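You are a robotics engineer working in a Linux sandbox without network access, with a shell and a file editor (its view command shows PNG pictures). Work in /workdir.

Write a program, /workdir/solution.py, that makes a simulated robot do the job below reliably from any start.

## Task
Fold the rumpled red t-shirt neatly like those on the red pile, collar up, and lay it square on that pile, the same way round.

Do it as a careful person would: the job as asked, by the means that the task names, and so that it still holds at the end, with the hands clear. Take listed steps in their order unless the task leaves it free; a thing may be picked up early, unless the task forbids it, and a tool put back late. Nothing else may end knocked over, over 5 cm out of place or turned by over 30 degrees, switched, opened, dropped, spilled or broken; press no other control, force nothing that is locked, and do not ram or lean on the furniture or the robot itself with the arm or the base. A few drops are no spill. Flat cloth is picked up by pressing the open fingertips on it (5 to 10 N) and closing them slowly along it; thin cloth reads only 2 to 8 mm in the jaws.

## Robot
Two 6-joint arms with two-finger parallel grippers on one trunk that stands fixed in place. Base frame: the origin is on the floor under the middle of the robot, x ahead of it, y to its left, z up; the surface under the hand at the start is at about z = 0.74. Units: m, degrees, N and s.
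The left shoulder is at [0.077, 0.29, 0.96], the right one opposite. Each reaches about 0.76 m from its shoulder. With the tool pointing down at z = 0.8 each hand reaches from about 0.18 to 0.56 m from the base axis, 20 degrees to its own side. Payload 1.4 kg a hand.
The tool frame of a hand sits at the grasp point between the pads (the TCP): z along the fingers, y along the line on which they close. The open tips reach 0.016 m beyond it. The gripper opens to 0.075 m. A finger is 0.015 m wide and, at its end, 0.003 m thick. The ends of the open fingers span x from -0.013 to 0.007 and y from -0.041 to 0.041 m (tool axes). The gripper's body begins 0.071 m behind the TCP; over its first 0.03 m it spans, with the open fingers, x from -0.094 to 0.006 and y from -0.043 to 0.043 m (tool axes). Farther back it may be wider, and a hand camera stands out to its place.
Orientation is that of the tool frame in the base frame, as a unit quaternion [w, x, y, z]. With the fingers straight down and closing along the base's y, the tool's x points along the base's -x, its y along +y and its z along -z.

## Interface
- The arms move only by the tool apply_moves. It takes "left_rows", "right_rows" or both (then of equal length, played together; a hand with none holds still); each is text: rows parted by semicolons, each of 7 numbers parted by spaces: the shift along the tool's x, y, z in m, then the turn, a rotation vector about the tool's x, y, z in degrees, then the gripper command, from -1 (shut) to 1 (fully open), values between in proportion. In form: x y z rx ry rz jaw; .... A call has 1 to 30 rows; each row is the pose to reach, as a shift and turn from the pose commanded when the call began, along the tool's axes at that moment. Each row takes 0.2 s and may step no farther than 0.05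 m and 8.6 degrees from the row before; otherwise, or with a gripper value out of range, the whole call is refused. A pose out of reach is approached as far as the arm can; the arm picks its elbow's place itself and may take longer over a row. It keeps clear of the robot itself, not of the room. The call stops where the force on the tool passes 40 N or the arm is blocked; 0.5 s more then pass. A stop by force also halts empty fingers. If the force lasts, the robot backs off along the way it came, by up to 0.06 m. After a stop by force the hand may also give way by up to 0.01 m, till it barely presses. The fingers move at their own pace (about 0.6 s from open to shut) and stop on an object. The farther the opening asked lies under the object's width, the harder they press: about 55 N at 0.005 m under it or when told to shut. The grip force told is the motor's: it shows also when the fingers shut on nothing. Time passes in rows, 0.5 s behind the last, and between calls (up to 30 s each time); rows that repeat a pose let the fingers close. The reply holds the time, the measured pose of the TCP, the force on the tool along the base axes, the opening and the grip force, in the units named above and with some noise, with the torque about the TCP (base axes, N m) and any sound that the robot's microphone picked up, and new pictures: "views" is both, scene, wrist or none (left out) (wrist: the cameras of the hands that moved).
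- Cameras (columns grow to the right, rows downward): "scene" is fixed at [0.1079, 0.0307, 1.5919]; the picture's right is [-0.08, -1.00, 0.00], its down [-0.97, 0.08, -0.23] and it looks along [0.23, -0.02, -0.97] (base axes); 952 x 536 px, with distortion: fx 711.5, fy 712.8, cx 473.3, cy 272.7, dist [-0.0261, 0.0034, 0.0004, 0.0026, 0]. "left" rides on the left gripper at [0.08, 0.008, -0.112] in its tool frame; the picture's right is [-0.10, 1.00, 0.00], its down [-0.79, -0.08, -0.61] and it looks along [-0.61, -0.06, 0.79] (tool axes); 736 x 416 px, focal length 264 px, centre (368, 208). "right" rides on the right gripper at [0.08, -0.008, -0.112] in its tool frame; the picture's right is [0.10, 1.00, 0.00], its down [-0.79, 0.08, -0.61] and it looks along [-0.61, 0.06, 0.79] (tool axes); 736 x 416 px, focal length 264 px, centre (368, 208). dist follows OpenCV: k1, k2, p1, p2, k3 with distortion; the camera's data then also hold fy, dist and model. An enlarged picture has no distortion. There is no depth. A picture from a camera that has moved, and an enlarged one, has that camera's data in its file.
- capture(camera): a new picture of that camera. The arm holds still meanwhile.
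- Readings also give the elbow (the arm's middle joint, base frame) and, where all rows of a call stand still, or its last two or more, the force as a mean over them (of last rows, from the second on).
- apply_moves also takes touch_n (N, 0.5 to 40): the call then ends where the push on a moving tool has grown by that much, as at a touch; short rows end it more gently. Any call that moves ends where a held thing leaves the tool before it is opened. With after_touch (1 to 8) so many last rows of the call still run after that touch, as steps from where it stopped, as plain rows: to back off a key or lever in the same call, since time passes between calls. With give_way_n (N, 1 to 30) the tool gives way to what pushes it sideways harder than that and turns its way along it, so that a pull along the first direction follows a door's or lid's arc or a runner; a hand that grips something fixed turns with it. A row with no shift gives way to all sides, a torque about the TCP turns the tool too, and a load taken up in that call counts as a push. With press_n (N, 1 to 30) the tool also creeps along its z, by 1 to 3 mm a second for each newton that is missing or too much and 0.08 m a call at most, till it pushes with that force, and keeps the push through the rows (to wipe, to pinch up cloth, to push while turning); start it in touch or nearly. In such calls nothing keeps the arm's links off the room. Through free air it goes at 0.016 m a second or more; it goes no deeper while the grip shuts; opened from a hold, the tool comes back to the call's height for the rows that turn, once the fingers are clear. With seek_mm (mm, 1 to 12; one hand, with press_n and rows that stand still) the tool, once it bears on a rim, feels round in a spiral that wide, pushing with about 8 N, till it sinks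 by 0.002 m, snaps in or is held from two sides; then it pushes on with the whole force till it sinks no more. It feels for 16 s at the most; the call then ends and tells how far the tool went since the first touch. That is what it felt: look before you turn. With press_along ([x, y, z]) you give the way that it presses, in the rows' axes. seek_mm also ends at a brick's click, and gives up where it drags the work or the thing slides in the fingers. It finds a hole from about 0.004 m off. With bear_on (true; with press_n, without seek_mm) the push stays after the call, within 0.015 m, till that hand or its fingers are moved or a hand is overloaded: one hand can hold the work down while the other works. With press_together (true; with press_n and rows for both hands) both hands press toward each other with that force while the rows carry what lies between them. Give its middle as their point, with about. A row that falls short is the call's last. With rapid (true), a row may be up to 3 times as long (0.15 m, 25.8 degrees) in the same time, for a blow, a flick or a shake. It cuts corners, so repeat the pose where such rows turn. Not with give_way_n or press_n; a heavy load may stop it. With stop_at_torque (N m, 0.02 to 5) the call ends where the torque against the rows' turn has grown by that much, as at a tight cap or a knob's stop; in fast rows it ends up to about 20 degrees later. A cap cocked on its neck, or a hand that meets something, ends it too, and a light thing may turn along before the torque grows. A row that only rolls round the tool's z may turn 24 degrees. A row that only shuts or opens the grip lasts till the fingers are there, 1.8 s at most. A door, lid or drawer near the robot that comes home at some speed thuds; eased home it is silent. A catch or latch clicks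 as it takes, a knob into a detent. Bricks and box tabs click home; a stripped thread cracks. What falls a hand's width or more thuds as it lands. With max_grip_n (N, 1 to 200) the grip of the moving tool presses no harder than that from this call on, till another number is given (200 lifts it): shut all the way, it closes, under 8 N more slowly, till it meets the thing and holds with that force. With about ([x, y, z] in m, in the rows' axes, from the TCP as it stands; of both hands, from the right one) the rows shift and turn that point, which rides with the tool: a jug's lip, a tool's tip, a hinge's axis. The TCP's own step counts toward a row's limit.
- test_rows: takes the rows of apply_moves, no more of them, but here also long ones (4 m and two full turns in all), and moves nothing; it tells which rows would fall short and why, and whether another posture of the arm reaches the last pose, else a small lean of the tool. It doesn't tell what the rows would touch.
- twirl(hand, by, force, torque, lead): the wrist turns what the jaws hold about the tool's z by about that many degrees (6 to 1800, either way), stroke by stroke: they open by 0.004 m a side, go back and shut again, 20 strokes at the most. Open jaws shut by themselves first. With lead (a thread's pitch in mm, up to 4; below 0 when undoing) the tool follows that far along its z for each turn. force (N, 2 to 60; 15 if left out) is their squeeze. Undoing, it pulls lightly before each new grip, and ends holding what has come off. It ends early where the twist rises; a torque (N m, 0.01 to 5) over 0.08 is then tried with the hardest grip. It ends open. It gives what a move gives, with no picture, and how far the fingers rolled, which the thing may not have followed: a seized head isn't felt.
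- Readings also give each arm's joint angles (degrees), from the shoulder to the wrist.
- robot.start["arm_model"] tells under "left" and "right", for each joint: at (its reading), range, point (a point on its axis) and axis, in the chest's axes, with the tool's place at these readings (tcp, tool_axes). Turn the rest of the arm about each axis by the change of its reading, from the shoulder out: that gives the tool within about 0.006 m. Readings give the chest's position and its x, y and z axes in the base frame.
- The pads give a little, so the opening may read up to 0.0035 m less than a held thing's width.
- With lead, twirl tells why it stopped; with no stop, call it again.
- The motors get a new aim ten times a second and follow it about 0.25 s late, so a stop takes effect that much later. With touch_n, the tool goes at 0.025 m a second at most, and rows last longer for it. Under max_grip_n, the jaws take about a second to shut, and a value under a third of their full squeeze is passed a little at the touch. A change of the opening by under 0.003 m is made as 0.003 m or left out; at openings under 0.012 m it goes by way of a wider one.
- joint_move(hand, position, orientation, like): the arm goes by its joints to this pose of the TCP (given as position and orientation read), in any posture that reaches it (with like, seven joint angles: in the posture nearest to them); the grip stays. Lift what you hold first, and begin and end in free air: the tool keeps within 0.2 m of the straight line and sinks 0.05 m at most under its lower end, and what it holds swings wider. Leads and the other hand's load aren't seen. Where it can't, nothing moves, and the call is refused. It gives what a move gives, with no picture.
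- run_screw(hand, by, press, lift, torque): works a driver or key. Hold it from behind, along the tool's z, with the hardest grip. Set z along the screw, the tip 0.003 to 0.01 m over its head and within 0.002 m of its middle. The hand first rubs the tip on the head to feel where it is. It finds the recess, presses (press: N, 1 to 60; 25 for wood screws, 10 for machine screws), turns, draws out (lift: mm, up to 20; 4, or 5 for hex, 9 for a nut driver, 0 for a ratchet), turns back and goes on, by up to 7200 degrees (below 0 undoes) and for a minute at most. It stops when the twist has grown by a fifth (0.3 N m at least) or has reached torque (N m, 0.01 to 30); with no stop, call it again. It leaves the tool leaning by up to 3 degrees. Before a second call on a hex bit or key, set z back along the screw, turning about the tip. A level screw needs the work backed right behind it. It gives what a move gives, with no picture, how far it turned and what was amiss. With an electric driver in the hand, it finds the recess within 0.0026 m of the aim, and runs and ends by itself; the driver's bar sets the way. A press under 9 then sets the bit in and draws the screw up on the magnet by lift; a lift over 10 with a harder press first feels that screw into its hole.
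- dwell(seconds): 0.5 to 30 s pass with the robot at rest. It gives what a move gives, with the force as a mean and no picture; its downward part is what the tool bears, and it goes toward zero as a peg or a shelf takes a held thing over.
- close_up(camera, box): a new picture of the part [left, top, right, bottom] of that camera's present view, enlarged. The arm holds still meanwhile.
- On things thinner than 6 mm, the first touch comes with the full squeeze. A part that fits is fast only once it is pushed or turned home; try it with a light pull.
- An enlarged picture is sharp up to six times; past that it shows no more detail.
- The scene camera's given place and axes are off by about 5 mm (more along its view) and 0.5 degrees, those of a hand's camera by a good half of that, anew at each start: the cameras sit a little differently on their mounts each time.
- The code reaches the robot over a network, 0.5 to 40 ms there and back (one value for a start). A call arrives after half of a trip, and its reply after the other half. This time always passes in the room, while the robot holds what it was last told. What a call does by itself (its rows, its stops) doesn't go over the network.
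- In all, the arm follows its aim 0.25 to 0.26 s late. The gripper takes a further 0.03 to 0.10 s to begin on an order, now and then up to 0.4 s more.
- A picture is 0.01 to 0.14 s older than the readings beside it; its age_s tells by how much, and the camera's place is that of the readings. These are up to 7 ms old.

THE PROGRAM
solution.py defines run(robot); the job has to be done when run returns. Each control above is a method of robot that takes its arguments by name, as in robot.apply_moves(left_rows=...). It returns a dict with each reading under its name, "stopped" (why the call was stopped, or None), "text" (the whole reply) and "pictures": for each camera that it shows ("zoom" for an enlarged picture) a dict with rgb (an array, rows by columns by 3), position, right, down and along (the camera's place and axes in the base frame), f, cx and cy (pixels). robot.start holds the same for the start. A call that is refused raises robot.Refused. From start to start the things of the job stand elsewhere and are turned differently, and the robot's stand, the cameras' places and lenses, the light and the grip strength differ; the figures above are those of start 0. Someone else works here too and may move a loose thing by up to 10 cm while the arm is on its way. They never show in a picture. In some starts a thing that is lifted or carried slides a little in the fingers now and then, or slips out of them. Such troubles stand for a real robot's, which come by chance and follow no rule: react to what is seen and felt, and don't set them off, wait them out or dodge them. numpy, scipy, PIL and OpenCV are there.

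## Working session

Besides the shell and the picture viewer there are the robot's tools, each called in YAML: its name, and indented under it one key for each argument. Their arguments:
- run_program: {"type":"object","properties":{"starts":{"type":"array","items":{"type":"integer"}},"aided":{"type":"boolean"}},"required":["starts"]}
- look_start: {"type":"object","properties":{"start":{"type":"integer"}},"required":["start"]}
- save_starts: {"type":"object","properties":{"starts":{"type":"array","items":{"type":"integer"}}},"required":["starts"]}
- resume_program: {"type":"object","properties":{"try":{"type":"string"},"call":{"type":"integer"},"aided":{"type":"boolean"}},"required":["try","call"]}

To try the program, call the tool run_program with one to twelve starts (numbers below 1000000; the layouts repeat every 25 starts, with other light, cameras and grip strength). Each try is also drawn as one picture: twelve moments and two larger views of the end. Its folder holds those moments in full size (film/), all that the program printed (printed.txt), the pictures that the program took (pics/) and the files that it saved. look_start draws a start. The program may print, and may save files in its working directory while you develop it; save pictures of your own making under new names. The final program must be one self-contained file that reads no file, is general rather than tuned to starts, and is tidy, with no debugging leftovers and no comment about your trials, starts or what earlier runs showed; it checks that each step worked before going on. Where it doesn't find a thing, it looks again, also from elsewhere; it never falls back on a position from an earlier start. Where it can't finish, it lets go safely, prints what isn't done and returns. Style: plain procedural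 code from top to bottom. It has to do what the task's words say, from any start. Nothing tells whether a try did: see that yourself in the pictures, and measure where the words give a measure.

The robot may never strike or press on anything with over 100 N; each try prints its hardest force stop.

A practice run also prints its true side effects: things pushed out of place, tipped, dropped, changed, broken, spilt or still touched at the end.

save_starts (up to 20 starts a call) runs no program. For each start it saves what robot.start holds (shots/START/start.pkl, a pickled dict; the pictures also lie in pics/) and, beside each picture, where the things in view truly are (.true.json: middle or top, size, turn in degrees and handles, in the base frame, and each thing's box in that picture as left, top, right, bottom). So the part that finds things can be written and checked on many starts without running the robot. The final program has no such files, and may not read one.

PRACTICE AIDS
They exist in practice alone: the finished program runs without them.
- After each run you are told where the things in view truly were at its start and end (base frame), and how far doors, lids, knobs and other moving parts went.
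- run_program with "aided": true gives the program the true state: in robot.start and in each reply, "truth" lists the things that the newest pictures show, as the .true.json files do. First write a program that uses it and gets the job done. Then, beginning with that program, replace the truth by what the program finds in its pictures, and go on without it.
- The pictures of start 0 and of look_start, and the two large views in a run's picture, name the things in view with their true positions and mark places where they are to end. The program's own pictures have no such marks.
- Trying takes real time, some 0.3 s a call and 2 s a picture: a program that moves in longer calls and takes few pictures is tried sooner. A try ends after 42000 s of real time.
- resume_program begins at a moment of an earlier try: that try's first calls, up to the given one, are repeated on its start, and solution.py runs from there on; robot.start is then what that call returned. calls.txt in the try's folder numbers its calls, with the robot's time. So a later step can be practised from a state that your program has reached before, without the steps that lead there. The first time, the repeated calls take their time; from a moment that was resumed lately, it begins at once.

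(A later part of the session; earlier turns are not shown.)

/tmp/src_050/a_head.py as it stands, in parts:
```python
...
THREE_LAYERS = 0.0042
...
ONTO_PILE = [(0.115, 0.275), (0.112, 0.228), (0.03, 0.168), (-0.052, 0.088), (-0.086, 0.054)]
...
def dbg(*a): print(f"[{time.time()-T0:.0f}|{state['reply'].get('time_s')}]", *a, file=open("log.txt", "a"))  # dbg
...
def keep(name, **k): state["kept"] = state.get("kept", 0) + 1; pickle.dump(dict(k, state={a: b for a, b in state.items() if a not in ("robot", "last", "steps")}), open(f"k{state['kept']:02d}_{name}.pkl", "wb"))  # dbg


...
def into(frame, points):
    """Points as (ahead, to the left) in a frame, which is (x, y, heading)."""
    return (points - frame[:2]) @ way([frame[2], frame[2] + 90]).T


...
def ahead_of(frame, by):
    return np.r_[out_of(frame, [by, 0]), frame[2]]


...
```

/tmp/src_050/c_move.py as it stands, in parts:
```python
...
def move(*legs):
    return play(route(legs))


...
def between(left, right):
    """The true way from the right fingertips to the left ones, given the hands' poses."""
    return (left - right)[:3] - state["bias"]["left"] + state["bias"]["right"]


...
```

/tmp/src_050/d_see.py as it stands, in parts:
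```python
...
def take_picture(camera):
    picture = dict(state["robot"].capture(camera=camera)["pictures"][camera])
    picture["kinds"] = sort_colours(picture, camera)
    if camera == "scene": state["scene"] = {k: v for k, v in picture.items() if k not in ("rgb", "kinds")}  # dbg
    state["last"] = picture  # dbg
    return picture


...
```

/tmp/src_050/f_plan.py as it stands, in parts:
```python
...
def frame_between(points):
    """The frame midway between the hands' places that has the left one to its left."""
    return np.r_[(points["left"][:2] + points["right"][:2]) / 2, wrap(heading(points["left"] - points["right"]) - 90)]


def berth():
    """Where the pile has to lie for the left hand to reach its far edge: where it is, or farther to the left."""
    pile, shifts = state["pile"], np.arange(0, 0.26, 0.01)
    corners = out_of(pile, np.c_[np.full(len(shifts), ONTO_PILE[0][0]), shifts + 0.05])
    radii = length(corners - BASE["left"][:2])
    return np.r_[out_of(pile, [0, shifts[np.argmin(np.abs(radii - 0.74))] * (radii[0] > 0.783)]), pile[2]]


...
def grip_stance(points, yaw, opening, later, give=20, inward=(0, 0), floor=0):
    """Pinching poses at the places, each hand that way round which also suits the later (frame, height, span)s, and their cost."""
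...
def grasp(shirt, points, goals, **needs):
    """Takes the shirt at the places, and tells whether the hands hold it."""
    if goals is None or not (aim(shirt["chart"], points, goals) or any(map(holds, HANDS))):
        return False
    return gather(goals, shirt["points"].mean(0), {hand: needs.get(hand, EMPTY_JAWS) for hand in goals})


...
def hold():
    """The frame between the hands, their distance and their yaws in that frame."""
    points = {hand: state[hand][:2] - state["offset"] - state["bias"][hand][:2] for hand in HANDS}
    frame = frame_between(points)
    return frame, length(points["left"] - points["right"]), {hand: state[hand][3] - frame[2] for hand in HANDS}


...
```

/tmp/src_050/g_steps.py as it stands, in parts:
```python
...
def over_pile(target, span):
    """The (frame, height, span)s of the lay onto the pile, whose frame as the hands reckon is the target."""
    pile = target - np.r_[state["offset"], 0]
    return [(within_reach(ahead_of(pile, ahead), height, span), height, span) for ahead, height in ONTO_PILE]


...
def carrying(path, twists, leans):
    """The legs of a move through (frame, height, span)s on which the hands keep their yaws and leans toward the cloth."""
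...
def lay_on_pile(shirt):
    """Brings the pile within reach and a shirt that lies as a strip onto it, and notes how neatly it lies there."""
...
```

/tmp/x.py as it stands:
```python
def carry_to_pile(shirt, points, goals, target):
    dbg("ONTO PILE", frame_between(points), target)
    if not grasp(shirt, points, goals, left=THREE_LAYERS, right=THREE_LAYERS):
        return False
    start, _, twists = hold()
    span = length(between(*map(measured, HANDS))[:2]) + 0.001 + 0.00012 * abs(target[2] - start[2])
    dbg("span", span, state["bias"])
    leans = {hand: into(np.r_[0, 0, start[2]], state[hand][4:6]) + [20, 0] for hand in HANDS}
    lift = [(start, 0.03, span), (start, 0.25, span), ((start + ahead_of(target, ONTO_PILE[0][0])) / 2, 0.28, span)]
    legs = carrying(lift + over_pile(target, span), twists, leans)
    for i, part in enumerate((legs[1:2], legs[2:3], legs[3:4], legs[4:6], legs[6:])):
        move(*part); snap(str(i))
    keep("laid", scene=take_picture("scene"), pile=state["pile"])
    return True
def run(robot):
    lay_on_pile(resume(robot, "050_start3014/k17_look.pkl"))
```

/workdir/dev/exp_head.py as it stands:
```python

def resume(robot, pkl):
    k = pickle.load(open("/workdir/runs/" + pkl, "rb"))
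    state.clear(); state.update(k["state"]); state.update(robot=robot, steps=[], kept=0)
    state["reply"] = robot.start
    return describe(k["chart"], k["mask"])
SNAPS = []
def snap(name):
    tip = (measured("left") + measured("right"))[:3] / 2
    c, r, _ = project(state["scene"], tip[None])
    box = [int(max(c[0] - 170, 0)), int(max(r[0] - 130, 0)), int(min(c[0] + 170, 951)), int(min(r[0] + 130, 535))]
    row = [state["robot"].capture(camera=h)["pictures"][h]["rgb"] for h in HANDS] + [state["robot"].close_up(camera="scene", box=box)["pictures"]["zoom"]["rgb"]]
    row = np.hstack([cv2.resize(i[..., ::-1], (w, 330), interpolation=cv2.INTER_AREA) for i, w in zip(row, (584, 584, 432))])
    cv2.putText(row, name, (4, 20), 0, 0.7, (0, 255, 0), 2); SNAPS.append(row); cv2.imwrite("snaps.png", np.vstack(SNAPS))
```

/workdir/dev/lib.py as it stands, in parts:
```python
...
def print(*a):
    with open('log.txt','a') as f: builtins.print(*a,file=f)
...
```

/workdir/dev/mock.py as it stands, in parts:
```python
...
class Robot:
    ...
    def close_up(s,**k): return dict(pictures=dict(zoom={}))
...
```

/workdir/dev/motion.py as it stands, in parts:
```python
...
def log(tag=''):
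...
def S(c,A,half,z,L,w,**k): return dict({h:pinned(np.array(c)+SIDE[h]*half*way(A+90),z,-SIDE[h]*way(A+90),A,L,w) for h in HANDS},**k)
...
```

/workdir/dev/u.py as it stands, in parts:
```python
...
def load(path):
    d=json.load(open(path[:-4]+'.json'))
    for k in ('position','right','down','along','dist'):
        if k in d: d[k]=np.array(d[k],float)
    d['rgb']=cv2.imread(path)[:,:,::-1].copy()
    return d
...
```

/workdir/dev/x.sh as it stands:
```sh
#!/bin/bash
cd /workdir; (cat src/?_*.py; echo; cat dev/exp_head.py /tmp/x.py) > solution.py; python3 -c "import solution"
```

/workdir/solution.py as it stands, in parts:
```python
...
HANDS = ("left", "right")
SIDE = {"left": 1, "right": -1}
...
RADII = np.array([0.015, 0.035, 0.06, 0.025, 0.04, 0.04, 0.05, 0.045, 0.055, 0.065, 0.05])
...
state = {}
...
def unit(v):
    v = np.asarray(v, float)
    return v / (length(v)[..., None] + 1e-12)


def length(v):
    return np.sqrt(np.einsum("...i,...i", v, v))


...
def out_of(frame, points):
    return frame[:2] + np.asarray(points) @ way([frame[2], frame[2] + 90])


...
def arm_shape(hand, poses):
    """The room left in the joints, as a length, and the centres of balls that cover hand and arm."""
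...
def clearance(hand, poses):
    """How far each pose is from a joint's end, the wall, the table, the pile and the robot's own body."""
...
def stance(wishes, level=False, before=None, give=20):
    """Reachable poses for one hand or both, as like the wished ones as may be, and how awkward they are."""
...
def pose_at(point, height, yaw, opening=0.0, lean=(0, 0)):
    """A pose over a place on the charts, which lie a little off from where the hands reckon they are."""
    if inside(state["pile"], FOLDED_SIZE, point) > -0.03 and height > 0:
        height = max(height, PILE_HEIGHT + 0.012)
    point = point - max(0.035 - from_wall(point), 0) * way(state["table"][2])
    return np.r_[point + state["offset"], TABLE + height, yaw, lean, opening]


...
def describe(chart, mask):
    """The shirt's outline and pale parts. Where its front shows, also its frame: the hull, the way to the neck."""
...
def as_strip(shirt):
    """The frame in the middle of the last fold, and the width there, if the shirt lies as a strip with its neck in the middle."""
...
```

resume_program:
  try: "050_start3014"
  call: 80

```text
start 3014: the program ran to its end; ended at 172 s after 37 calls; force stops 0; side effects: none; picture: runs/051_start3014/film.png
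truly, at the start (base frame, m): red t-shirt middle [0.464, 0.276, 0.762], its own corners (two of the hem, then the upper outer ends) [[0.437, 0.227, 0.743], [0.463, 0.283, 0.742], [0.527, 0.246, 0.741], [0.359, 0.342, 0.741]], the middle of its top edge [0.479, 0.332, 0.742], 22% lying open; folded red t-shirt middle [0.658, 0.026, 0.771], turned -44.0 degrees; folded red t-shirt middle [0.671, 0.028, 0.75], turned -46.0 degrees
truly, at the end (base frame, m): red t-shirt middle [0.646, 0.03, 0.799], its own corners (two of the hem, then the upper outer ends) [[0.654, 0.137, 0.787], [0.743, 0.045, 0.788], [0.665, 0.097, 0.813], [0.665, 0.082, 0.785]], the middle of its top edge [0.731, 0.083, 0.783], 27% lying open; folded red t-shirt middle [0.658, 0.026, 0.771], turned -44.0 degrees; folded red t-shirt middle [0.671, 0.028, 0.75], turned -46.0 degrees; bolt pack middle [0.762, -0.224, 0.748], turned -38.0 degrees; fuse pack middle [0.815, -0.171, 0.748], turned -50.0 degrees; balancer pack middle [0.871, -0.115, 0.749], turned -41.0 degrees; flat card box inner wall middle [0.896, -0.246, 0.741], turned to -0.0 degrees (shut 90.0, open 0.0)
truly, parts that move: flat card box inner wall turns from 90 (shut) to 0 (open) degrees: -0 at the start, -0 to -0 on the way, -0 at the end; flat card box wall top turns from 90 (shut) to 0 (open) degrees: -0 at the start, -0 to -0 on the way, -0 at the end; flat card box front wall turns from 90 (shut) to 0 (open) degrees: -0 at the start, -0 to -0 on the way, -0 at the end; flat card box left front ear turns from 90 (shut) to 0 (open) degrees: -0 at the start, -0 to -0 on the way, -0 at the end
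```

```bash
cd /workdir; cat runs/051_start3014/log.txt | dev/f 220 | tail -22; cp runs/051_start3014/snaps.png pics/a.png
```

```text
[1018|139.0] insets [-42 -47]
[1022|142.7] |r [.617 -.086 1.026] [-61 30 50] e=[-1 -. 2] F=[-2.9 1.3 .2] w=.0 
[1025|145.4] |r [.623 .01 .827] [47 30 30] e=[-1 . -.] F=[10.8 4.8 -1.5] w=.0 
[1025|145.4] pile felt [.647 .035] [.664 .032] .00124 False
[1025|145.4] ONTO PILE [.39 .259 -64.085] [.657 .031 45.571]
[1027|147.8] |l [.485 .316 .802] [26 . -.] e=[. -2 2] F=[.4 .2 2.5] w=.075 |r [.288 .222 .802] [24 10 20] e=[1 -. 2] F=[1.1 2.3 1.7] w=.0747 
[1028|147.8] register left offset [-.006 .01 .] [.3 -.4 -1.2] fit .91
[1029|147.8] register right offset [.001 .016 .003] [-2.9 1.1 -.2] fit .91
[1029|147.8] !! arms -.002
[1030|149.2] |l [.431 .291 .791] [26 -22 -11] e=[2 -. 1] F=[1.3 .4 1.1] w=.075 |r [.343 .249 .791] [26 34 18] e=[-1 -2 1] F=[-3.3 -10.7 1.5] w=.0747 
[1041|150.5] |l [.428 .291 .75] [26 -23 -11] e=[-2 -. 8] F=[-4.5 -.2 6.5] w=.0749 |r [.352 .262 .761] [24 38 21] e=[8 11 19] F=[-2.1 -5.5 11.8] w=.0747 
[1069|152.1] |l [.422 .289 .75] [26 -24 -11] e=[-6 -1 7] F=[-9.7 -.9 4.8] w=.0066 |r [.353 .267 .763] [24 39 22] e=[10 16 20] F=[1.0 3.3 8.0] w=.0066 
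[1088|152.8] |l [.429 .29 .765] [26 -23 -11] e=[-1 -1 .] F=[1.3 .9 -2.3] w=.0066 |r [.348 .256 .768] [25 36 20] e=[4 4 3] F=[1.2 .5 -2.6] w=.0066 
[1088|152.8] span .11050827632311552 {'left': ([-.004 -.003 .008]) 'right': ([.004 .003 .014])}
[1130|154.7] |l [.429 .292 .998] [26 9 -20] e=[-5 -. -.] F=[5.8 -.7 1.4] w=.0066 |r [.343 .25 1.003] [21 49 30] e=[2 -. -1] F=[1.6 -.1 -3.0] w=.0064 
[1193|157.8] |l [.563 .247 1.027] [72 30 -31] e=[-3 -3 -1] F=[9.2 1.1 2.3] w=.0066 |r [.556 .151 1.038] [103 40 52] e=[-. 4 4] F=[-5.8 -2.7 -1.2] w=.0062 
[1247|160.0] |l [.665 .123 1.014] [95 78 -9] e=[-2 2 -9] F=[4.9 -.9 1.3] w=.0064 |r [.745 .064 1.033] [129 67 55] e=[-7 15 4] F=[-17.1 -4.0 1.2] w=.0062 
[1285|162.1] |l [.634 .087 .912] [99 79 -1] e=[-1 -1 -4] F=[2.7 -.9 .6] w=.0064 |r [.715 .024 .918] [139 38 52] e=[-6 7 -4] F=[-5.5 -.2 -2.0] w=.0062 
[1333|164.3] |l [.556 .006 .803] [86 71 -29] e=[3 1 1] F=[1.8 .1 2.1] w=.0064 |r [.638 -.056 .81] [136 19 23] e=[-1 11 2] F=[-3.6 1.4 2.8] w=.0061 
[1365|168.8] |l [.2 .562 .961] [86 1 .] e=[-. 2 1] F=[-.6 .0 -1.1] w=.0344 |r [.139 -.583 .961] [-4 -. .] e=[-1 -3 1] F=[.8 -3.2 .7] w=.0341 
[1368|172.1] |r [.619 -.087 1.019] [-61 30 50] e=[1 -. -4] F=[6.3 -.3 .7] w=.0 
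[1369|172.1] JUDGE size [230.356 211.371] low [-116.939 -103.186] high [113.417 108.185] out 10 neck [88.459 -30.018] hull [-62.723 7.632] miss 33 [90 94.331]
```

View /workdir/pics/a.png

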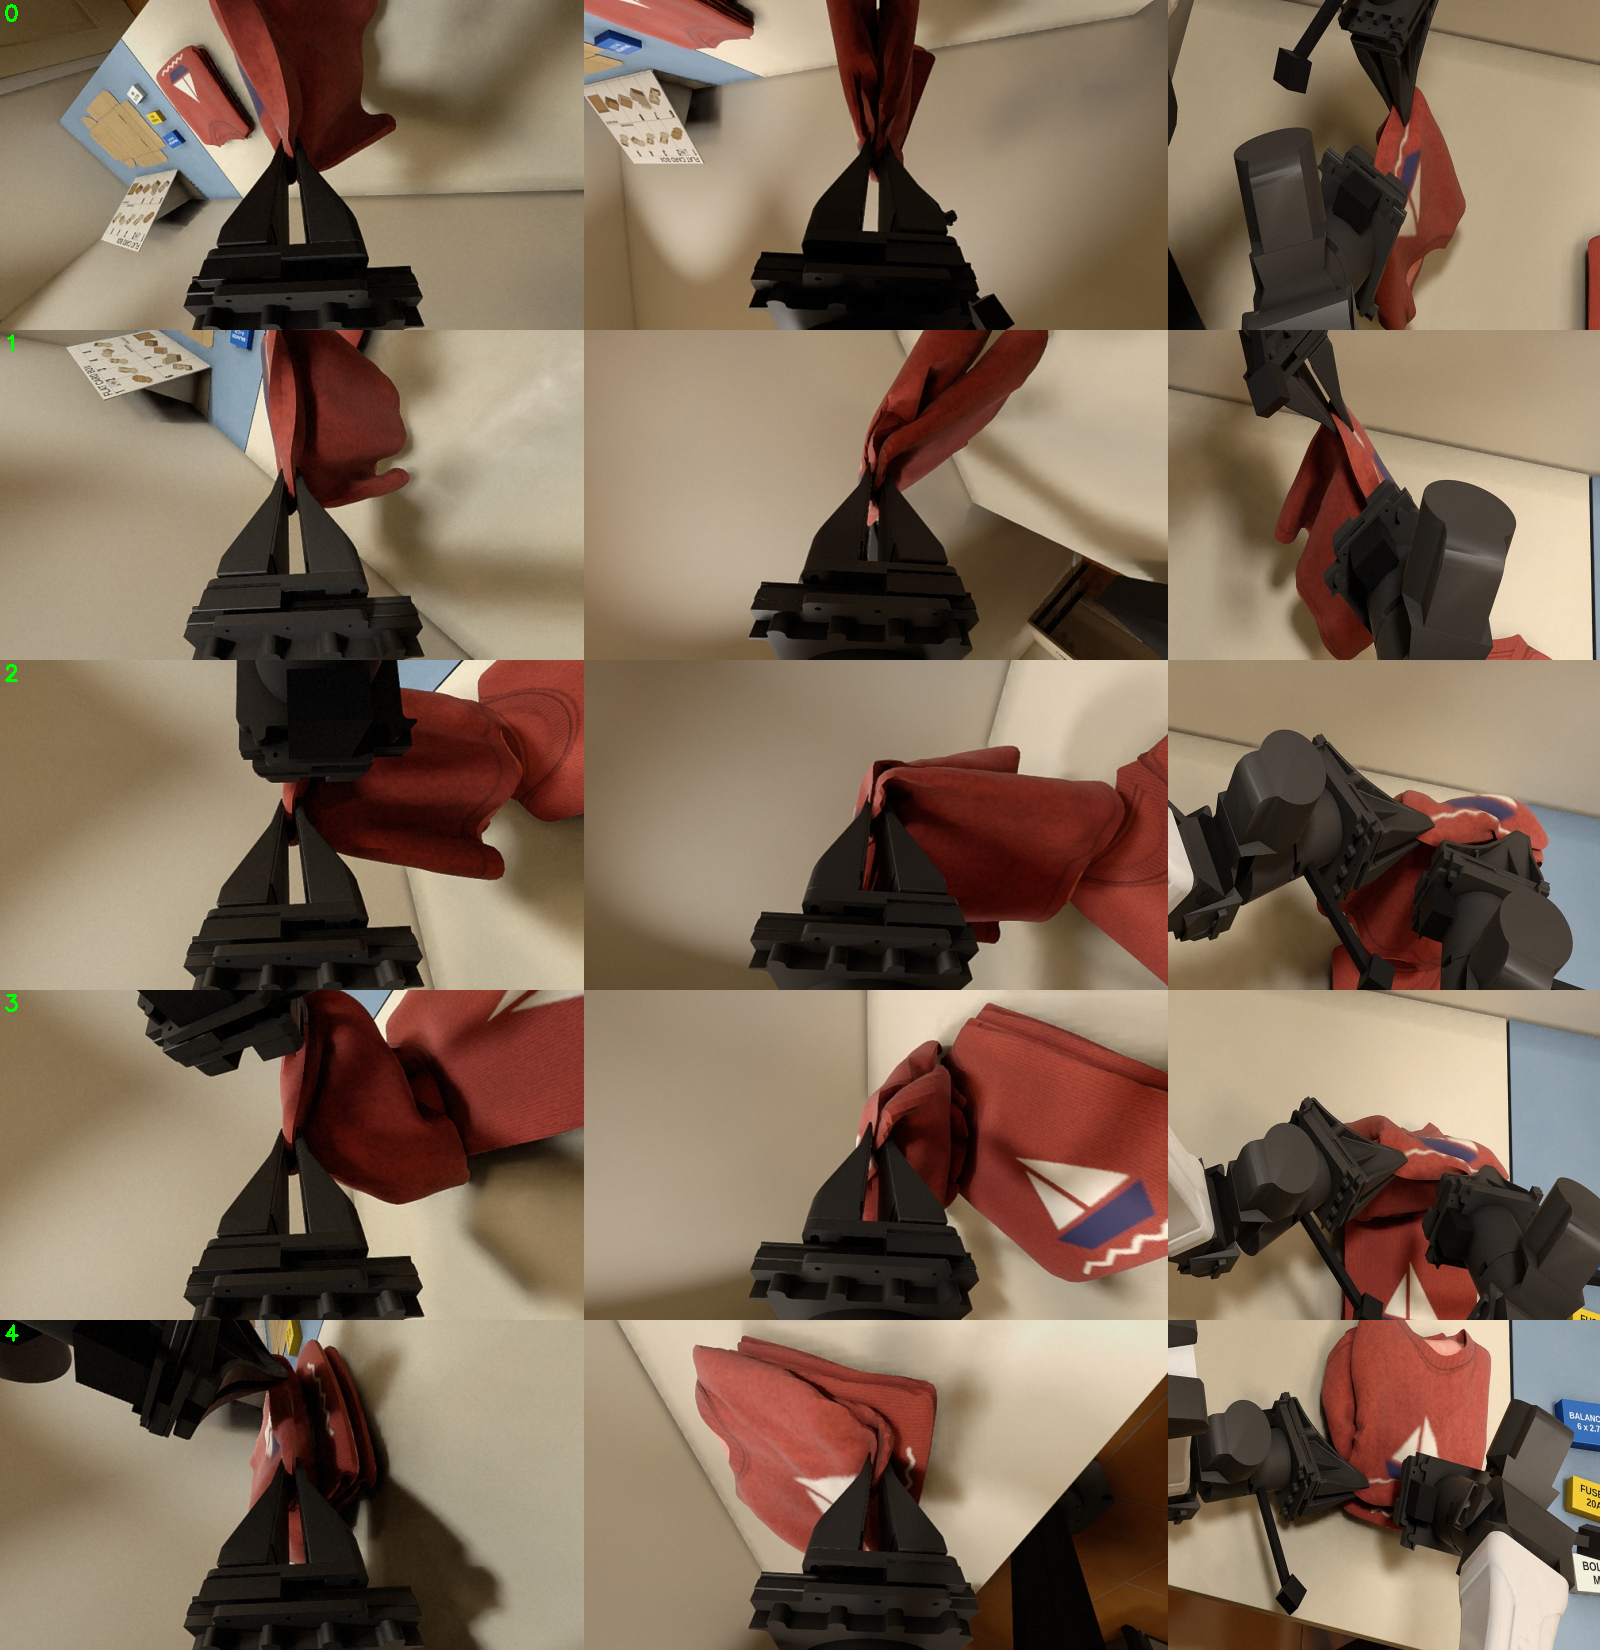

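```bash
cd /workdir; grep -h "out of reach" runs/050_*/log.txt | sed 's/.*\[\(.\)\(left\|right\) hand/\2/' | cut -c1-330 | sort | uniq -c | sort -rn | head; cat > /tmp/pl2.py <<'EOF'
import sys,pickle,numpy as np; sys.path.insert(0,'/workdir'); import solution as S
from solution import *
S.dbg=lambda *a:0
k=pickle.load(open('/workdir/runs/'+sys.argv[1],'rb')); state.update(k['state'])
fold,w=as_strip(describe(k['chart'],k['mask'])); print(fold,w,state['offset'])
for inset in (.035,.045,.05):
    span=w-2*inset; pts={h:out_of(fold,[0,SIDE[h]*span/2]) for h in HANDS}
    goals,cost=stance({h:pose_at(pts[h],0,fold[2]+90,.075,30*unit(fold[:2]-pts[h])) for h in HANDS},level=True,give=6)
    L,R=(arm_shape(h,goals[h])[1][0] for h in HANDS); D=length(L[:,None]-R)-RADII-RADII[:,None]
    print(inset,round(cost),goals,[clearance(h,goals[h]) for h in HANDS],[(np.unravel_index(i,D.shape),D.ravel()[i].round(3)) for i in np.argsort(D.ravel())[:3]])
EOF
python3 /tmp/pl2.py 050_start3014/k17_look.pkl | sed 's/np.int64//g;s/np.float64//g' | dev/f 300;  python3 /tmp/pl2.py 050_start3009/k14_look.pkl | sed 's/np.int64//g;s/np.float64//g' | dev/f 300
```

```text
      1 right out of reach, approached as far as the arm can: row 4 (row 4: the arm would meet the robot's body; short by 0.009 m and 0.0 degrees)"]
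      1 right out of reach, approached as far as the arm can: row 1 (row 1: the arm would meet the robot's body; short by 0.021 m and 3.0 degrees)"]
      1 right out of reach, approached as far as the arm can: row 1 (row 1: the arm would meet the robot's body; short by 0.012 m and 3.0 degrees)"]
      1 right out of reach, approached as far as the arm can: row 1 (row 1: the arm would meet the robot's body; short by 0.004 m and 1.0 degrees)"]
      1 left out of reach, approached as far as the arm can: row 4 (row 4: the arm would meet the other arm; short by 0.007 m and 3.0 degrees)']
      1 left out of reach, approached as far as the arm can: row 10 (row 10: the arm would meet the other arm; short by 0.036 m and 1.0 degrees)']
      1 left out of reach, approached as far as the arm can: row 1 (row 1: the arm would meet the other arm; short by 0.044 m and 1.0 degrees)']
      1 left out of reach, approached as far as the arm can: row 1 (row 1: the arm would meet the other arm; short by 0.034 m and 1.0 degrees)']
      1 left out of reach, approached as far as the arm can: row 1 (row 1: the arm would meet the other arm; short by 0.03 m and 0.0 degrees)']
      1 left out of reach, approached as far as the arm can: row 1 (row 1: the arm would meet the other arm; short by 0.029 m and 0.0 degrees)']
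[.39 .259 -64.085] .1630372707841614 [-.005 .011]
0.035 0 {'left': ([.427 .29  .74  25.915 -22.486 -10.926 .075]) 'right': ([.344 .249 .74  25.915 35.978 17.481 .075])} [([.019]) ([.018])] [(((9) (5)) (.024)) (((10) (5)) (.026)) (((3) (2)) (.035))]
0.045 1 {'left': ([.418 .286 .74  25.915 -22.486 -10.926 .075]) 'right': ([.353 .254 .74  30.415 34.495 20.25  .075])} [([.025]) ([.017])] [(((3) (2)) (.016)) (((9) (5)) (.028)) (((10) (5)) (.04))]
0.05 4 {'left': ([.414 .283 .74  30.415 -25.871 -15.188 .075]) 'right': ([.357 .256 .74  34.915 32.8  22.894 .075])} [([.014]) ([.018])] [(((9) (5)) (.019)) (((3) (2)) (.02)) (((10) (5)) (.043))]
[.41 .249 -60.99] .17041896551392202 [-.006 .001]
0.035 0 {'left': ([.448 .274 .74  29.01  -17.491 -9.699 .075]) 'right': ([.36  .225 .74  29.01  30.609 16.974 .075])} [([.028]) ([.021])] [(((3) (2)) (.018)) (((9) (5)) (.027)) (((8) (5)) (.043))]
0.045 0 {'left': ([.439 .269 .74  29.01  -21.863 -12.124 .075]) 'right': ([.369 .23  .74  29.01  34.981 19.399 .075])} [([.016]) ([.03])] [(((9) (5)) (.018)) (((3) (2)) (.023)) (((8) (5)) (.048))]
0.05 2 {'left': ([.435 .267 .74  29.01  -21.863 -12.124 .075]) 'right': ([.373 .233 .74  29.01  34.981 19.399 .075])} [([.019]) ([.027])] [(((3) (2)) (.014)) (((9) (5)) (.021)) (((8) (5)) (.043))]
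```

```bash
cd /workdir; cat > /tmp/x0.py <<'EOF'
def across_strip(fold, width):
    span = width - 2 * X["inset"]
    points = {hand: out_of(fold, [0, SIDE[hand] * span / 2]) for hand in HANDS}
    goals, cost = grip_stance(points, fold[2] + 90, X.get("open", 0.075), over_pile(berth(), span)[::4], 6, X.get("inward", (30, 10)))
    return points, goals
def carry_to_pile(shirt, points, goals, target):
    dbg("ONTO PILE", frame_between(points), target, X)
    if not grasp(shirt, points, goals, left=THREE_LAYERS, right=THREE_LAYERS):
        return False
    start, _, twists = hold()
    span = length(between(*map(measured, HANDS))[:2]) + 0.001
    more = X.get("more", 0.00012) * abs(target[2] - start[2])
    dbg("span", span, more, state["bias"])
    leans = {hand: into(np.r_[0, 0, start[2]], state[hand][4:6]) + [X.get("fwd", 20), 0] for hand in HANDS}
    lift = [(start, 0.03, span), (start, 0.25, span + more * X.get("early", 1)), ((start + ahead_of(target, ONTO_PILE[0][0])) / 2, 0.28, span + more)]
    legs = carrying(lift + over_pile(target, span + more), twists, leans)
    for i, part in enumerate((legs[1:2], legs[2:4], legs[4:])):
        move(*part); snap(str(i))
    keep("laid", scene=take_picture("scene"), pile=state["pile"])
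    return True
def run(robot):
    lay_on_pile(resume(robot, "050_start3014/k17_look.pkl"))
    pic = state["robot"].close_up(camera="scene", box=[0, 0, 951, 535])
EOF
sed -i '$d' /tmp/x0.py
cat > dev/xx.sh <<'EOF'
#!/bin/bash
(cat /tmp/x0.py; echo "X = dict($1)") > /tmp/x.py; /workdir/dev/x.sh; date
EOF
cat > dev/xv.py <<'EOF'
import sys,glob,pickle; sys.path.insert(0,'/workdir'); sys.path.insert(0,'/workdir/dev')
import numpy as np, cv2, lv, solution as S, os
d=sorted(glob.glob('/workdir/runs/*'))[-1]
os.system(f"grep -A30 ONTO {d}/log.txt | grep -v register | /workdir/dev/f 200")
k=pickle.load(open(glob.glob(d+'/k*final.pkl')[-1],'rb')); S.state.update(k['state'])
im=cv2.imread(d+'/snaps.png'); z=cv2.resize(lv.box(lv.top(k['zoom'],S.state['pile'],0.058),d[-13:]),None,fx=1.65,fy=1.65)
side=np.zeros((max(im.shape[0],495),495,3),np.uint8); side[:495]=z; im=np.pad(im,((0,side.shape[0]-im.shape[0]),(0,0),(0,0)))
cv2.imwrite('/workdir/pics/a.png',cv2.resize(np.hstack([im,side]),None,fx=.75,fy=.75,interpolation=cv2.INTER_AREA))
EOF
chmod +x dev/xx.sh; dev/xx.sh "inset=0.05, early=0"
```

```text
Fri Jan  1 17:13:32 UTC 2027
```

resume_program:
  try: "050_start3014"
  call: 80

```text
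start 3014: the program ran to its end; ended at 171 s after 29 calls; force stops 0; side effects: none; picture: runs/052_start3014/film.png
truly, at the start (base frame, m): red t-shirt middle [0.464, 0.276, 0.762], its own corners (two of the hem, then the upper outer ends) [[0.437, 0.227, 0.743], [0.463, 0.283, 0.742], [0.527, 0.246, 0.741], [0.359, 0.342, 0.741]], the middle of its top edge [0.479, 0.332, 0.742], 22% lying open; folded red t-shirt middle [0.658, 0.026, 0.771], turned -44.0 degrees; folded red t-shirt middle [0.671, 0.028, 0.75], turned -46.0 degrees
truly, at the end (base frame, m): red t-shirt middle [0.649, 0.031, 0.799], its own corners (two of the hem, then the upper outer ends) [[0.666, 0.136, 0.788], [0.718, 0.085, 0.786], [0.663, 0.091, 0.808], [0.677, 0.072, 0.79]], the middle of its top edge [0.748, 0.083, 0.788], 28% lying open; folded red t-shirt middle [0.657, 0.025, 0.771], turned -43.0 degrees; folded red t-shirt middle [0.67, 0.027, 0.75], turned -46.0 degrees; bolt pack middle [0.762, -0.224, 0.748], turned -38.0 degrees; fuse pack middle [0.815, -0.171, 0.748], turned -50.0 degrees; balancer pack middle [0.871, -0.115, 0.749], turned -41.0 degrees
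truly, parts that move: flat card box inner wall turns from 90 (shut) to 0 (open) degrees: -0 at the start, -0 to -0 on the way, -0 at the end; flat card box wall top turns from 90 (shut) to 0 (open) degrees: -0 at the start, -0 to -0 on the way, -0 at the end; flat card box front wall turns from 90 (shut) to 0 (open) degrees: -0 at the start, -0 to -0 on the way, -0 at the end
```

```bash
cd /workdir; python3 dev/xv.py
```

```text
[8|145.3] ONTO PILE [.39 .259 -64.085] [.657 .032 45.571] {'inset': .05 'early': 0}
[10|147.7] |l [.485 .316 .802] [30 . -.] e=[. -2 2] F=[-.2 .1 2.4] w=.075 |r [.288 .222 .802] [33 10 20] e=[1 . 2] F=[-1.6 -4.0 1.9] w=.0747 
[12|149.1] |l [.416 .287 .79] [30 -21 -15] e=[. -. -.] F=[9.2 1.5 -2.3] w=.075 |r [.358 .255 .791] [35 32 24] e=[-. -2 1] F=[-3.6 -10.5 1.6] w=.0747 
[29|150.4] |l [.412 .286 .751] [31 -27 -15] e=[-3 -1 9] F=[-.6 .7 6.7] w=.0749 |r [.368 .271 .763] [34 35 27] e=[10 14 21] F=[-2.4 -5.9 12.0] w=.0747 
[49|151.9] |l [.406 .284 .751] [31 -28 -16] e=[-8 -3 8] F=[-9.0 -1.0 5.5] w=.0077 |r [.37 .272 .764] [34 36 28] e=[14 16 21] F=[-2.9 -5.2 8.0] w=.0085 
[58|152.7] |l [.413 .286 .767] [31 -27 -15] e=[-2 -2 2] F=[9.0 1.6 -3.4] w=.0074 |r [.364 .263 .768] [35 33 25] e=[6 6 3] F=[-3.7 -5.6 .9] w=.0066 
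[58|152.7] span .06372214105300193 .013024642912682995 {'left': ([-.004 -.001 .01]) 'right': ([.004 .001 .014])}
[81|154.6] |l [.409 .285 .999] [29 9 -30] e=[-2 -. -.] F=[-5.2 -3.0 -3.0] w=.0074 |r [.363 .259 1.003] [27 40 40] e=[1 -1 -1] F=[-2.4 -5.4 -3.2] w=.0066 
[149|159.6] |l [.679 .114 1.015] [97 78 -8] e=[. 3 -10] F=[1.9 -.7 -1.0] w=.0072 |r [.733 .074 1.033] [139 56 64] e=[-9 15 4] F=[2.9 5.7 2.0] w=.0066 
[196|162.6] |l [.567 -.001 .803] [89 66 -27] e=[1 3 -.] F=[3.6 -2.2 -.2] w=.007 |r [.624 -.043 .814] [143 28 44] e=[-4 13 6] F=[-1.3 4.0 2.7] w=.0066 
[222|167.3] |l [.202 .562 .961] [88 . -.] e=[2 2 1] F=[.1 -1.0 -1.5] w=.0341 |r [.14 -.581 .96] [-4 . .] e=[-. -1 -.] F=[.2 .0 -.5] w=.0334 
[225|170.8] |r [.618 -.085 1.022] [-61 30 50] e=[. 2 -2] F=[9.8 1.0 2.4] w=.0 
[226|170.8] JUDGE size [236.417 220.602] low [-116.774 -110.896] high [119.643 109.706] out 16 neck [84.653 -39.921] hull [-62.739 9.431] miss 39 [90 94.76]
```

View /workdir/pics/a.png

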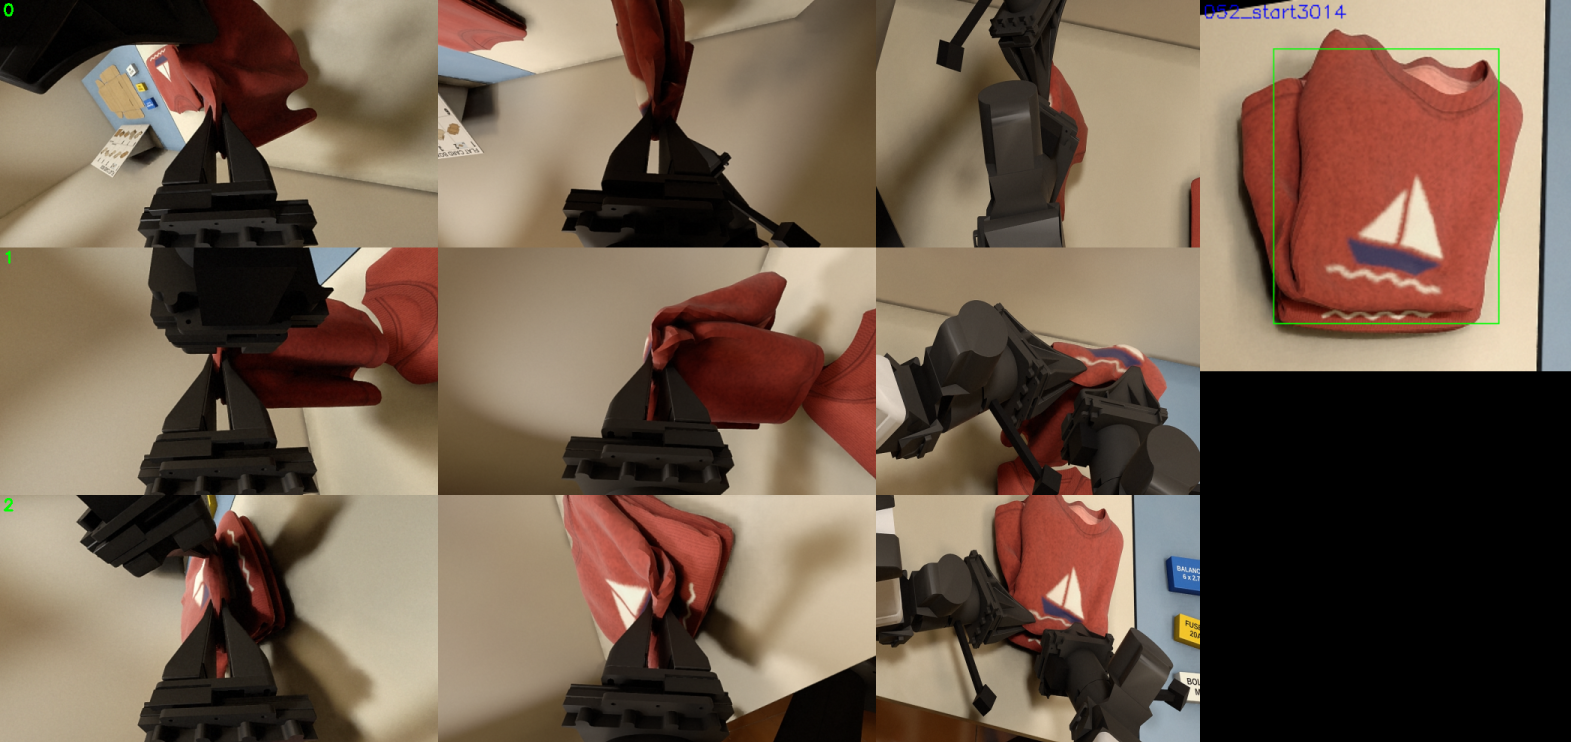

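```bash
cd /workdir; dev/xx.sh "inset=0.024, early=0, inward=(5,5), more=0.00008"
```

```text
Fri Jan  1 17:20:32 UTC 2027
```

resume_program:
  try: "050_start3014"
  call: 80

```text
start 3014: the program ran to its end; ended at 171 s after 30 calls; force stops 0; side effects: none; picture: runs/053_start3014/film.png
truly, at the start (base frame, m): red t-shirt middle [0.464, 0.276, 0.762], its own corners (two of the hem, then the upper outer ends) [[0.437, 0.227, 0.743], [0.463, 0.283, 0.742], [0.527, 0.246, 0.741], [0.359, 0.342, 0.741]], the middle of its top edge [0.479, 0.332, 0.742], 22% lying open; folded red t-shirt middle [0.658, 0.026, 0.771], turned -44.0 degrees; folded red t-shirt middle [0.671, 0.028, 0.75], turned -46.0 degrees
truly, at the end (base frame, m): red t-shirt middle [0.642, 0.034, 0.799], its own corners (two of the hem, then the upper outer ends) [[0.641, 0.109, 0.787], [0.754, 0.028, 0.784], [0.665, 0.1, 0.801], [0.649, 0.075, 0.786]], the middle of its top edge [0.718, 0.107, 0.783], 27% lying open; folded red t-shirt middle [0.658, 0.025, 0.771], turned -44.0 degrees; folded red t-shirt middle [0.671, 0.028, 0.75], turned -46.0 degrees; bolt pack middle [0.762, -0.224, 0.748], turned -38.0 degrees; fuse pack middle [0.815, -0.171, 0.748], turned -50.0 degrees; balancer pack middle [0.871, -0.115, 0.749], turned -41.0 degrees
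truly, parts that move: flat card box inner wall turns from 90 (shut) to 0 (open) degrees: -0 at the start, -0 to -0 on the way, -0 at the end; flat card box wall top turns from 90 (shut) to 0 (open) degrees: -0 at the start, -0 to -0 on the way, -0 at the end; flat card box front wall turns from 90 (shut) to 0 (open) degrees: -0 at the start, -0 to -0 on the way, -0 at the end
```

```bash
cd /workdir; python3 dev/xv.py
```

```text
[6|145.3] ONTO PILE [.39 .259 -64.085] [.657 .031 45.571] {'inset': .024 'early': 0 'inward': (5 5) 'more': 8e-05}
[8|147.7] |l [.485 .316 .802] [26 . -.] e=[. -2 2] F=[6.1 .3 .6] w=.075 |r [.288 .221 .802] [28 10 20] e=[1 -. 2] F=[1.3 2.3 1.8] w=.0747 
[10|148.9] |l [.438 .295 .79] [26 -13 -7] e=[. -1 -.] F=[-8.1 -.4 1.0] w=.075 |r [.334 .243 .791] [30 29 18] e=[-1 -3 1] F=[-4.1 -12.3 1.4] w=.0747 
[19|150.3] |l [.437 .295 .747] [26 -14 -7] e=[-. -1 5] F=[-3.6 .1 6.6] w=.0749 |r [.343 .259 .76] [29 32 22] e=[8 12 18] F=[1.5 3.7 11.9] w=.0747 
[26|151.0] |l [.436 .296 .746] [26 -14 -7] e=[-1 -1 6] F=[7.1 .0 7.3] w=.0749 
[47|152.9] |l [.429 .296 .746] [26 -15 -7] e=[-6 . 5] F=[-7.0 -1.0 5.4] w=.0074 |r [.344 .263 .761] [29 33 22] e=[11 17 18] F=[-1.8 -6.3 8.8] w=.0053 
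[57|153.6] |l [.436 .296 .765] [26 -14 -7] e=[-1 -. -.] F=[3.8 .3 -2.8] w=.0072 |r [.337 .25 .768] [30 30 19] e=[2 4 3] F=[3.7 8.7 -.6] w=.0053 
[57|153.6] span .11885031393365593 .008749265774742138 {'left': ([-.004 -.002 .003]) 'right': ([.004 .002 .014])}
[76|155.5] |l [.435 .296 .993] [26 10 -20] e=[-. -. -.] F=[-2.4 .0 -2.8] w=.0072 |r [.337 .247 1] [30 49 30] e=[. -1 -4] F=[2.6 9.9 1.7] w=.0053 
[127|159.9] |l [.658 .128 1.008] [99 78 .] e=[-2 . -10] F=[4.2 -1.5 -.9] w=.007 |r [.753 .055 1.037] [129 68 55] e=[-6 12 8] F=[-15.2 -3.2 1.1] w=.0048 
[172|163.1] |l [.548 .012 .796] [92 80 -10] e=[. -. -1] F=[.8 .3 3.7] w=.007 |r [.643 -.063 .813] [140 29 43] e=[-3 9 5] F=[3.6 4.3 1.2] w=.0046 
[196|167.6] |l [.2 .56 .959] [92 . -.] e=[. -. -1] F=[-1.0 -3.3 -1.2] w=.0339 |r [.142 -.578 .962] [-4 . .] e=[2 2 2] F=[1.4 -2.5 1.6] w=.0338 
[198|171.0] |r [.618 -.085 1.022] [-61 30 50] e=[-. 2 -1] F=[-5.7 .8 -1.0] w=.0 
[199|171.0] JUDGE size [223.415 208.631] low [-116.953 -96.823] high [106.463 111.807] out 9 neck [81.362 -6.101] hull [-62.551 12.648] miss 27 [90 94.347]
```

View /workdir/pics/a.png

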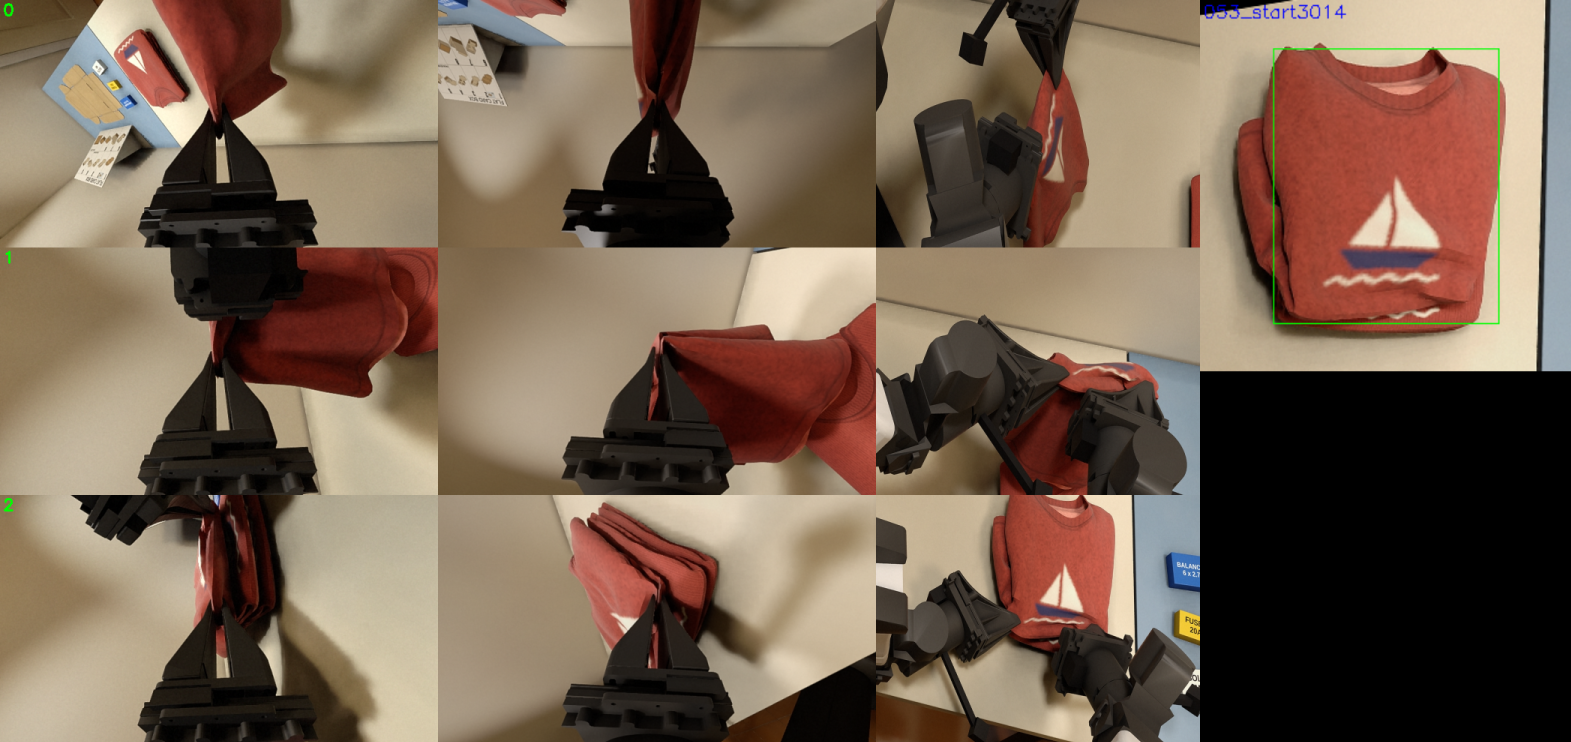

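```bash
cd /workdir; sed -i 's/points = {hand: out_of(fold, \[0, SIDE\[hand\] \* span \/ 2\]) for hand in HANDS}/points = {hand: out_of(fold + [0, 0, X.get("skew", 0)], [0, SIDE[hand] * span \/ 2]) for hand in HANDS}/' /tmp/x0.py; grep skew /tmp/x0.py; dev/xx.sh "inset=0.028, early=0, inward=(5,5), more=0.00008, skew=-4"
```

```text
    points = {hand: out_of(fold + [0, 0, X.get("skew", 0)], [0, SIDE[hand] * span / 2]) for hand in HANDS}
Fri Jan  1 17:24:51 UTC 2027
```

resume_program:
  try: "050_start3014"
  call: 80

```text
start 3014: the program ran to its end; ended at 172 s after 31 calls; force stops 0; side effects: none; picture: runs/054_start3014/film.png
truly, at the start (base frame, m): red t-shirt middle [0.464, 0.276, 0.762], its own corners (two of the hem, then the upper outer ends) [[0.437, 0.227, 0.743], [0.463, 0.283, 0.742], [0.527, 0.246, 0.741], [0.359, 0.342, 0.741]], the middle of its top edge [0.479, 0.332, 0.742], 22% lying open; folded red t-shirt middle [0.658, 0.026, 0.771], turned -44.0 degrees; folded red t-shirt middle [0.671, 0.028, 0.75], turned -46.0 degrees
truly, at the end (base frame, m): red t-shirt middle [0.643, 0.028, 0.799], its own corners (two of the hem, then the upper outer ends) [[0.66, 0.128, 0.785], [0.763, 0.029, 0.788], [0.637, 0.089, 0.812], [0.655, 0.076, 0.795]], the middle of its top edge [0.717, 0.091, 0.783], 26% lying open; folded red t-shirt middle [0.658, 0.026, 0.771], turned -44.0 degrees; folded red t-shirt middle [0.671, 0.028, 0.75], turned -46.0 degrees; bolt pack middle [0.762, -0.224, 0.748], turned -38.0 degrees; fuse pack middle [0.815, -0.171, 0.748], turned -50.0 degrees; balancer pack middle [0.871, -0.115, 0.749], turned -41.0 degrees
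truly, parts that move: flat card box inner wall turns from 90 (shut) to 0 (open) degrees: -0 at the start, -0 to -0 on the way, -0 at the end; flat card box wall top turns from 90 (shut) to 0 (open) degrees: -0 at the start, -0 to -0 on the way, -0 at the end; flat card box front wall turns from 90 (shut) to 0 (open) degrees: -0 at the start, -0 to -0 on the way, -0 at the end
```

```bash
cd /workdir; python3 dev/xv.py
```

```text
[6|145.3] ONTO PILE [.39 .259 -68.085] [.657 .031 45.571] {'inset': .028 'early': 0 'inward': (5 5) 'more': 8e-05 'skew': -4}
[8|147.7] |l [.487 .309 .801] [26 . -.] e=[-. -2 1] F=[-.5 -.1 2.6] w=.075 |r [.284 .228 .801] [24 10 20] e=[1 -1 1] F=[-5.5 -12.1 .3] w=.0747 
[9|149.1] |l [.436 .291 .79] [26 -13 -6] e=[1 -. .] F=[-3.3 .1 1.2] w=.075 |r [.336 .251 .792] [26 35 19] e=[-. -1 2] F=[-.5 -3.1 3.2] w=.0747 
[18|150.4] |l [.434 .291 .747] [26 -14 -6] e=[-1 -1 5] F=[-5.8 .0 6.6] w=.0749 |r [.345 .264 .761] [24 38 22] e=[9 12 19] F=[-2.1 -5.7 11.3] w=.0747 
[26|151.1] |l [.434 .291 .746] [26 -14 -6] e=[-2 -. 6] F=[6.3 .3 7.9] w=.0749 
[42|152.5] |l [.428 .289 .746] [26 -15 -7] e=[-6 -1 5] F=[4.6 .5 3.2] w=.0086 |r [.346 .268 .763] [24 39 23] e=[12 17 20] F=[1.0 6.6 7.6] w=.0099 
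[51|153.2] |l [.427 .29 .746] [26 -15 -7] e=[-6 -1 5] F=[-1.0 .2 4.2] w=.0078 |r [.346 .268 .762] [24 39 22] e=[11 17 19] F=[-1.9 -2.4 8.2] w=.0058 
[67|154.5] |l [.433 .291 .765] [26 -14 -7] e=[-2 -1 .] F=[2.4 .7 -1.0] w=.0077 |r [.34 .256 .767] [25 36 20] e=[4 4 2] F=[-.3 .3 -.8] w=.0051 
[67|154.5] span .10892592276191908 .00905910264264841 {'left': ([-.004 -.002 .003]) 'right': ([.004 .002 .014])}
[90|156.4] |l [.43 .289 .99] [26 10 -20] e=[-2 -2 -2] F=[-5.7 -1.6 -2.8] w=.0075 |r [.34 .252 1] [22 49 30] e=[. -1 -4] F=[-1.0 -5.0 -4.7] w=.0051 
[144|161.0] |l [.663 .123 1.009] [100 78 -.] e=[-1 -1 -9] F=[3.0 -.9 1.2] w=.0074 |r [.747 .058 1.03] [129 68 54] e=[-9 13 1] F=[-15.6 -4.6 1.0] w=.005 
[185|164.0] |l [.551 .009 .798] [93 80 -10] e=[1 -1 1] F=[.2 .7 4.4] w=.0072 |r [.639 -.06 .811] [136 19 22] e=[-4 10 3] F=[-11.3 -2.9 1.9] w=.0045 
[206|168.5] |l [.2 .559 .959] [93 . .] e=[-. -1 -1] F=[-1.9 -3.2 -.8] w=.0342 |r [.14 -.577 .962] [-4 -. .] e=[-. 3 2] F=[1.3 -2.2 .1] w=.0334 
[209|171.8] |r [.619 -.087 1.023] [-61 30 50] e=[1 -1 -1] F=[-11.2 .3 -3.2] w=.0 
[209|171.8] JUDGE size [225.751 206.198] low [-115.801 -99.037] high [109.95 107.161] out 11 neck [84.727 -10.629] hull [-67.006 12.647] miss 24 [90 94.76]
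```

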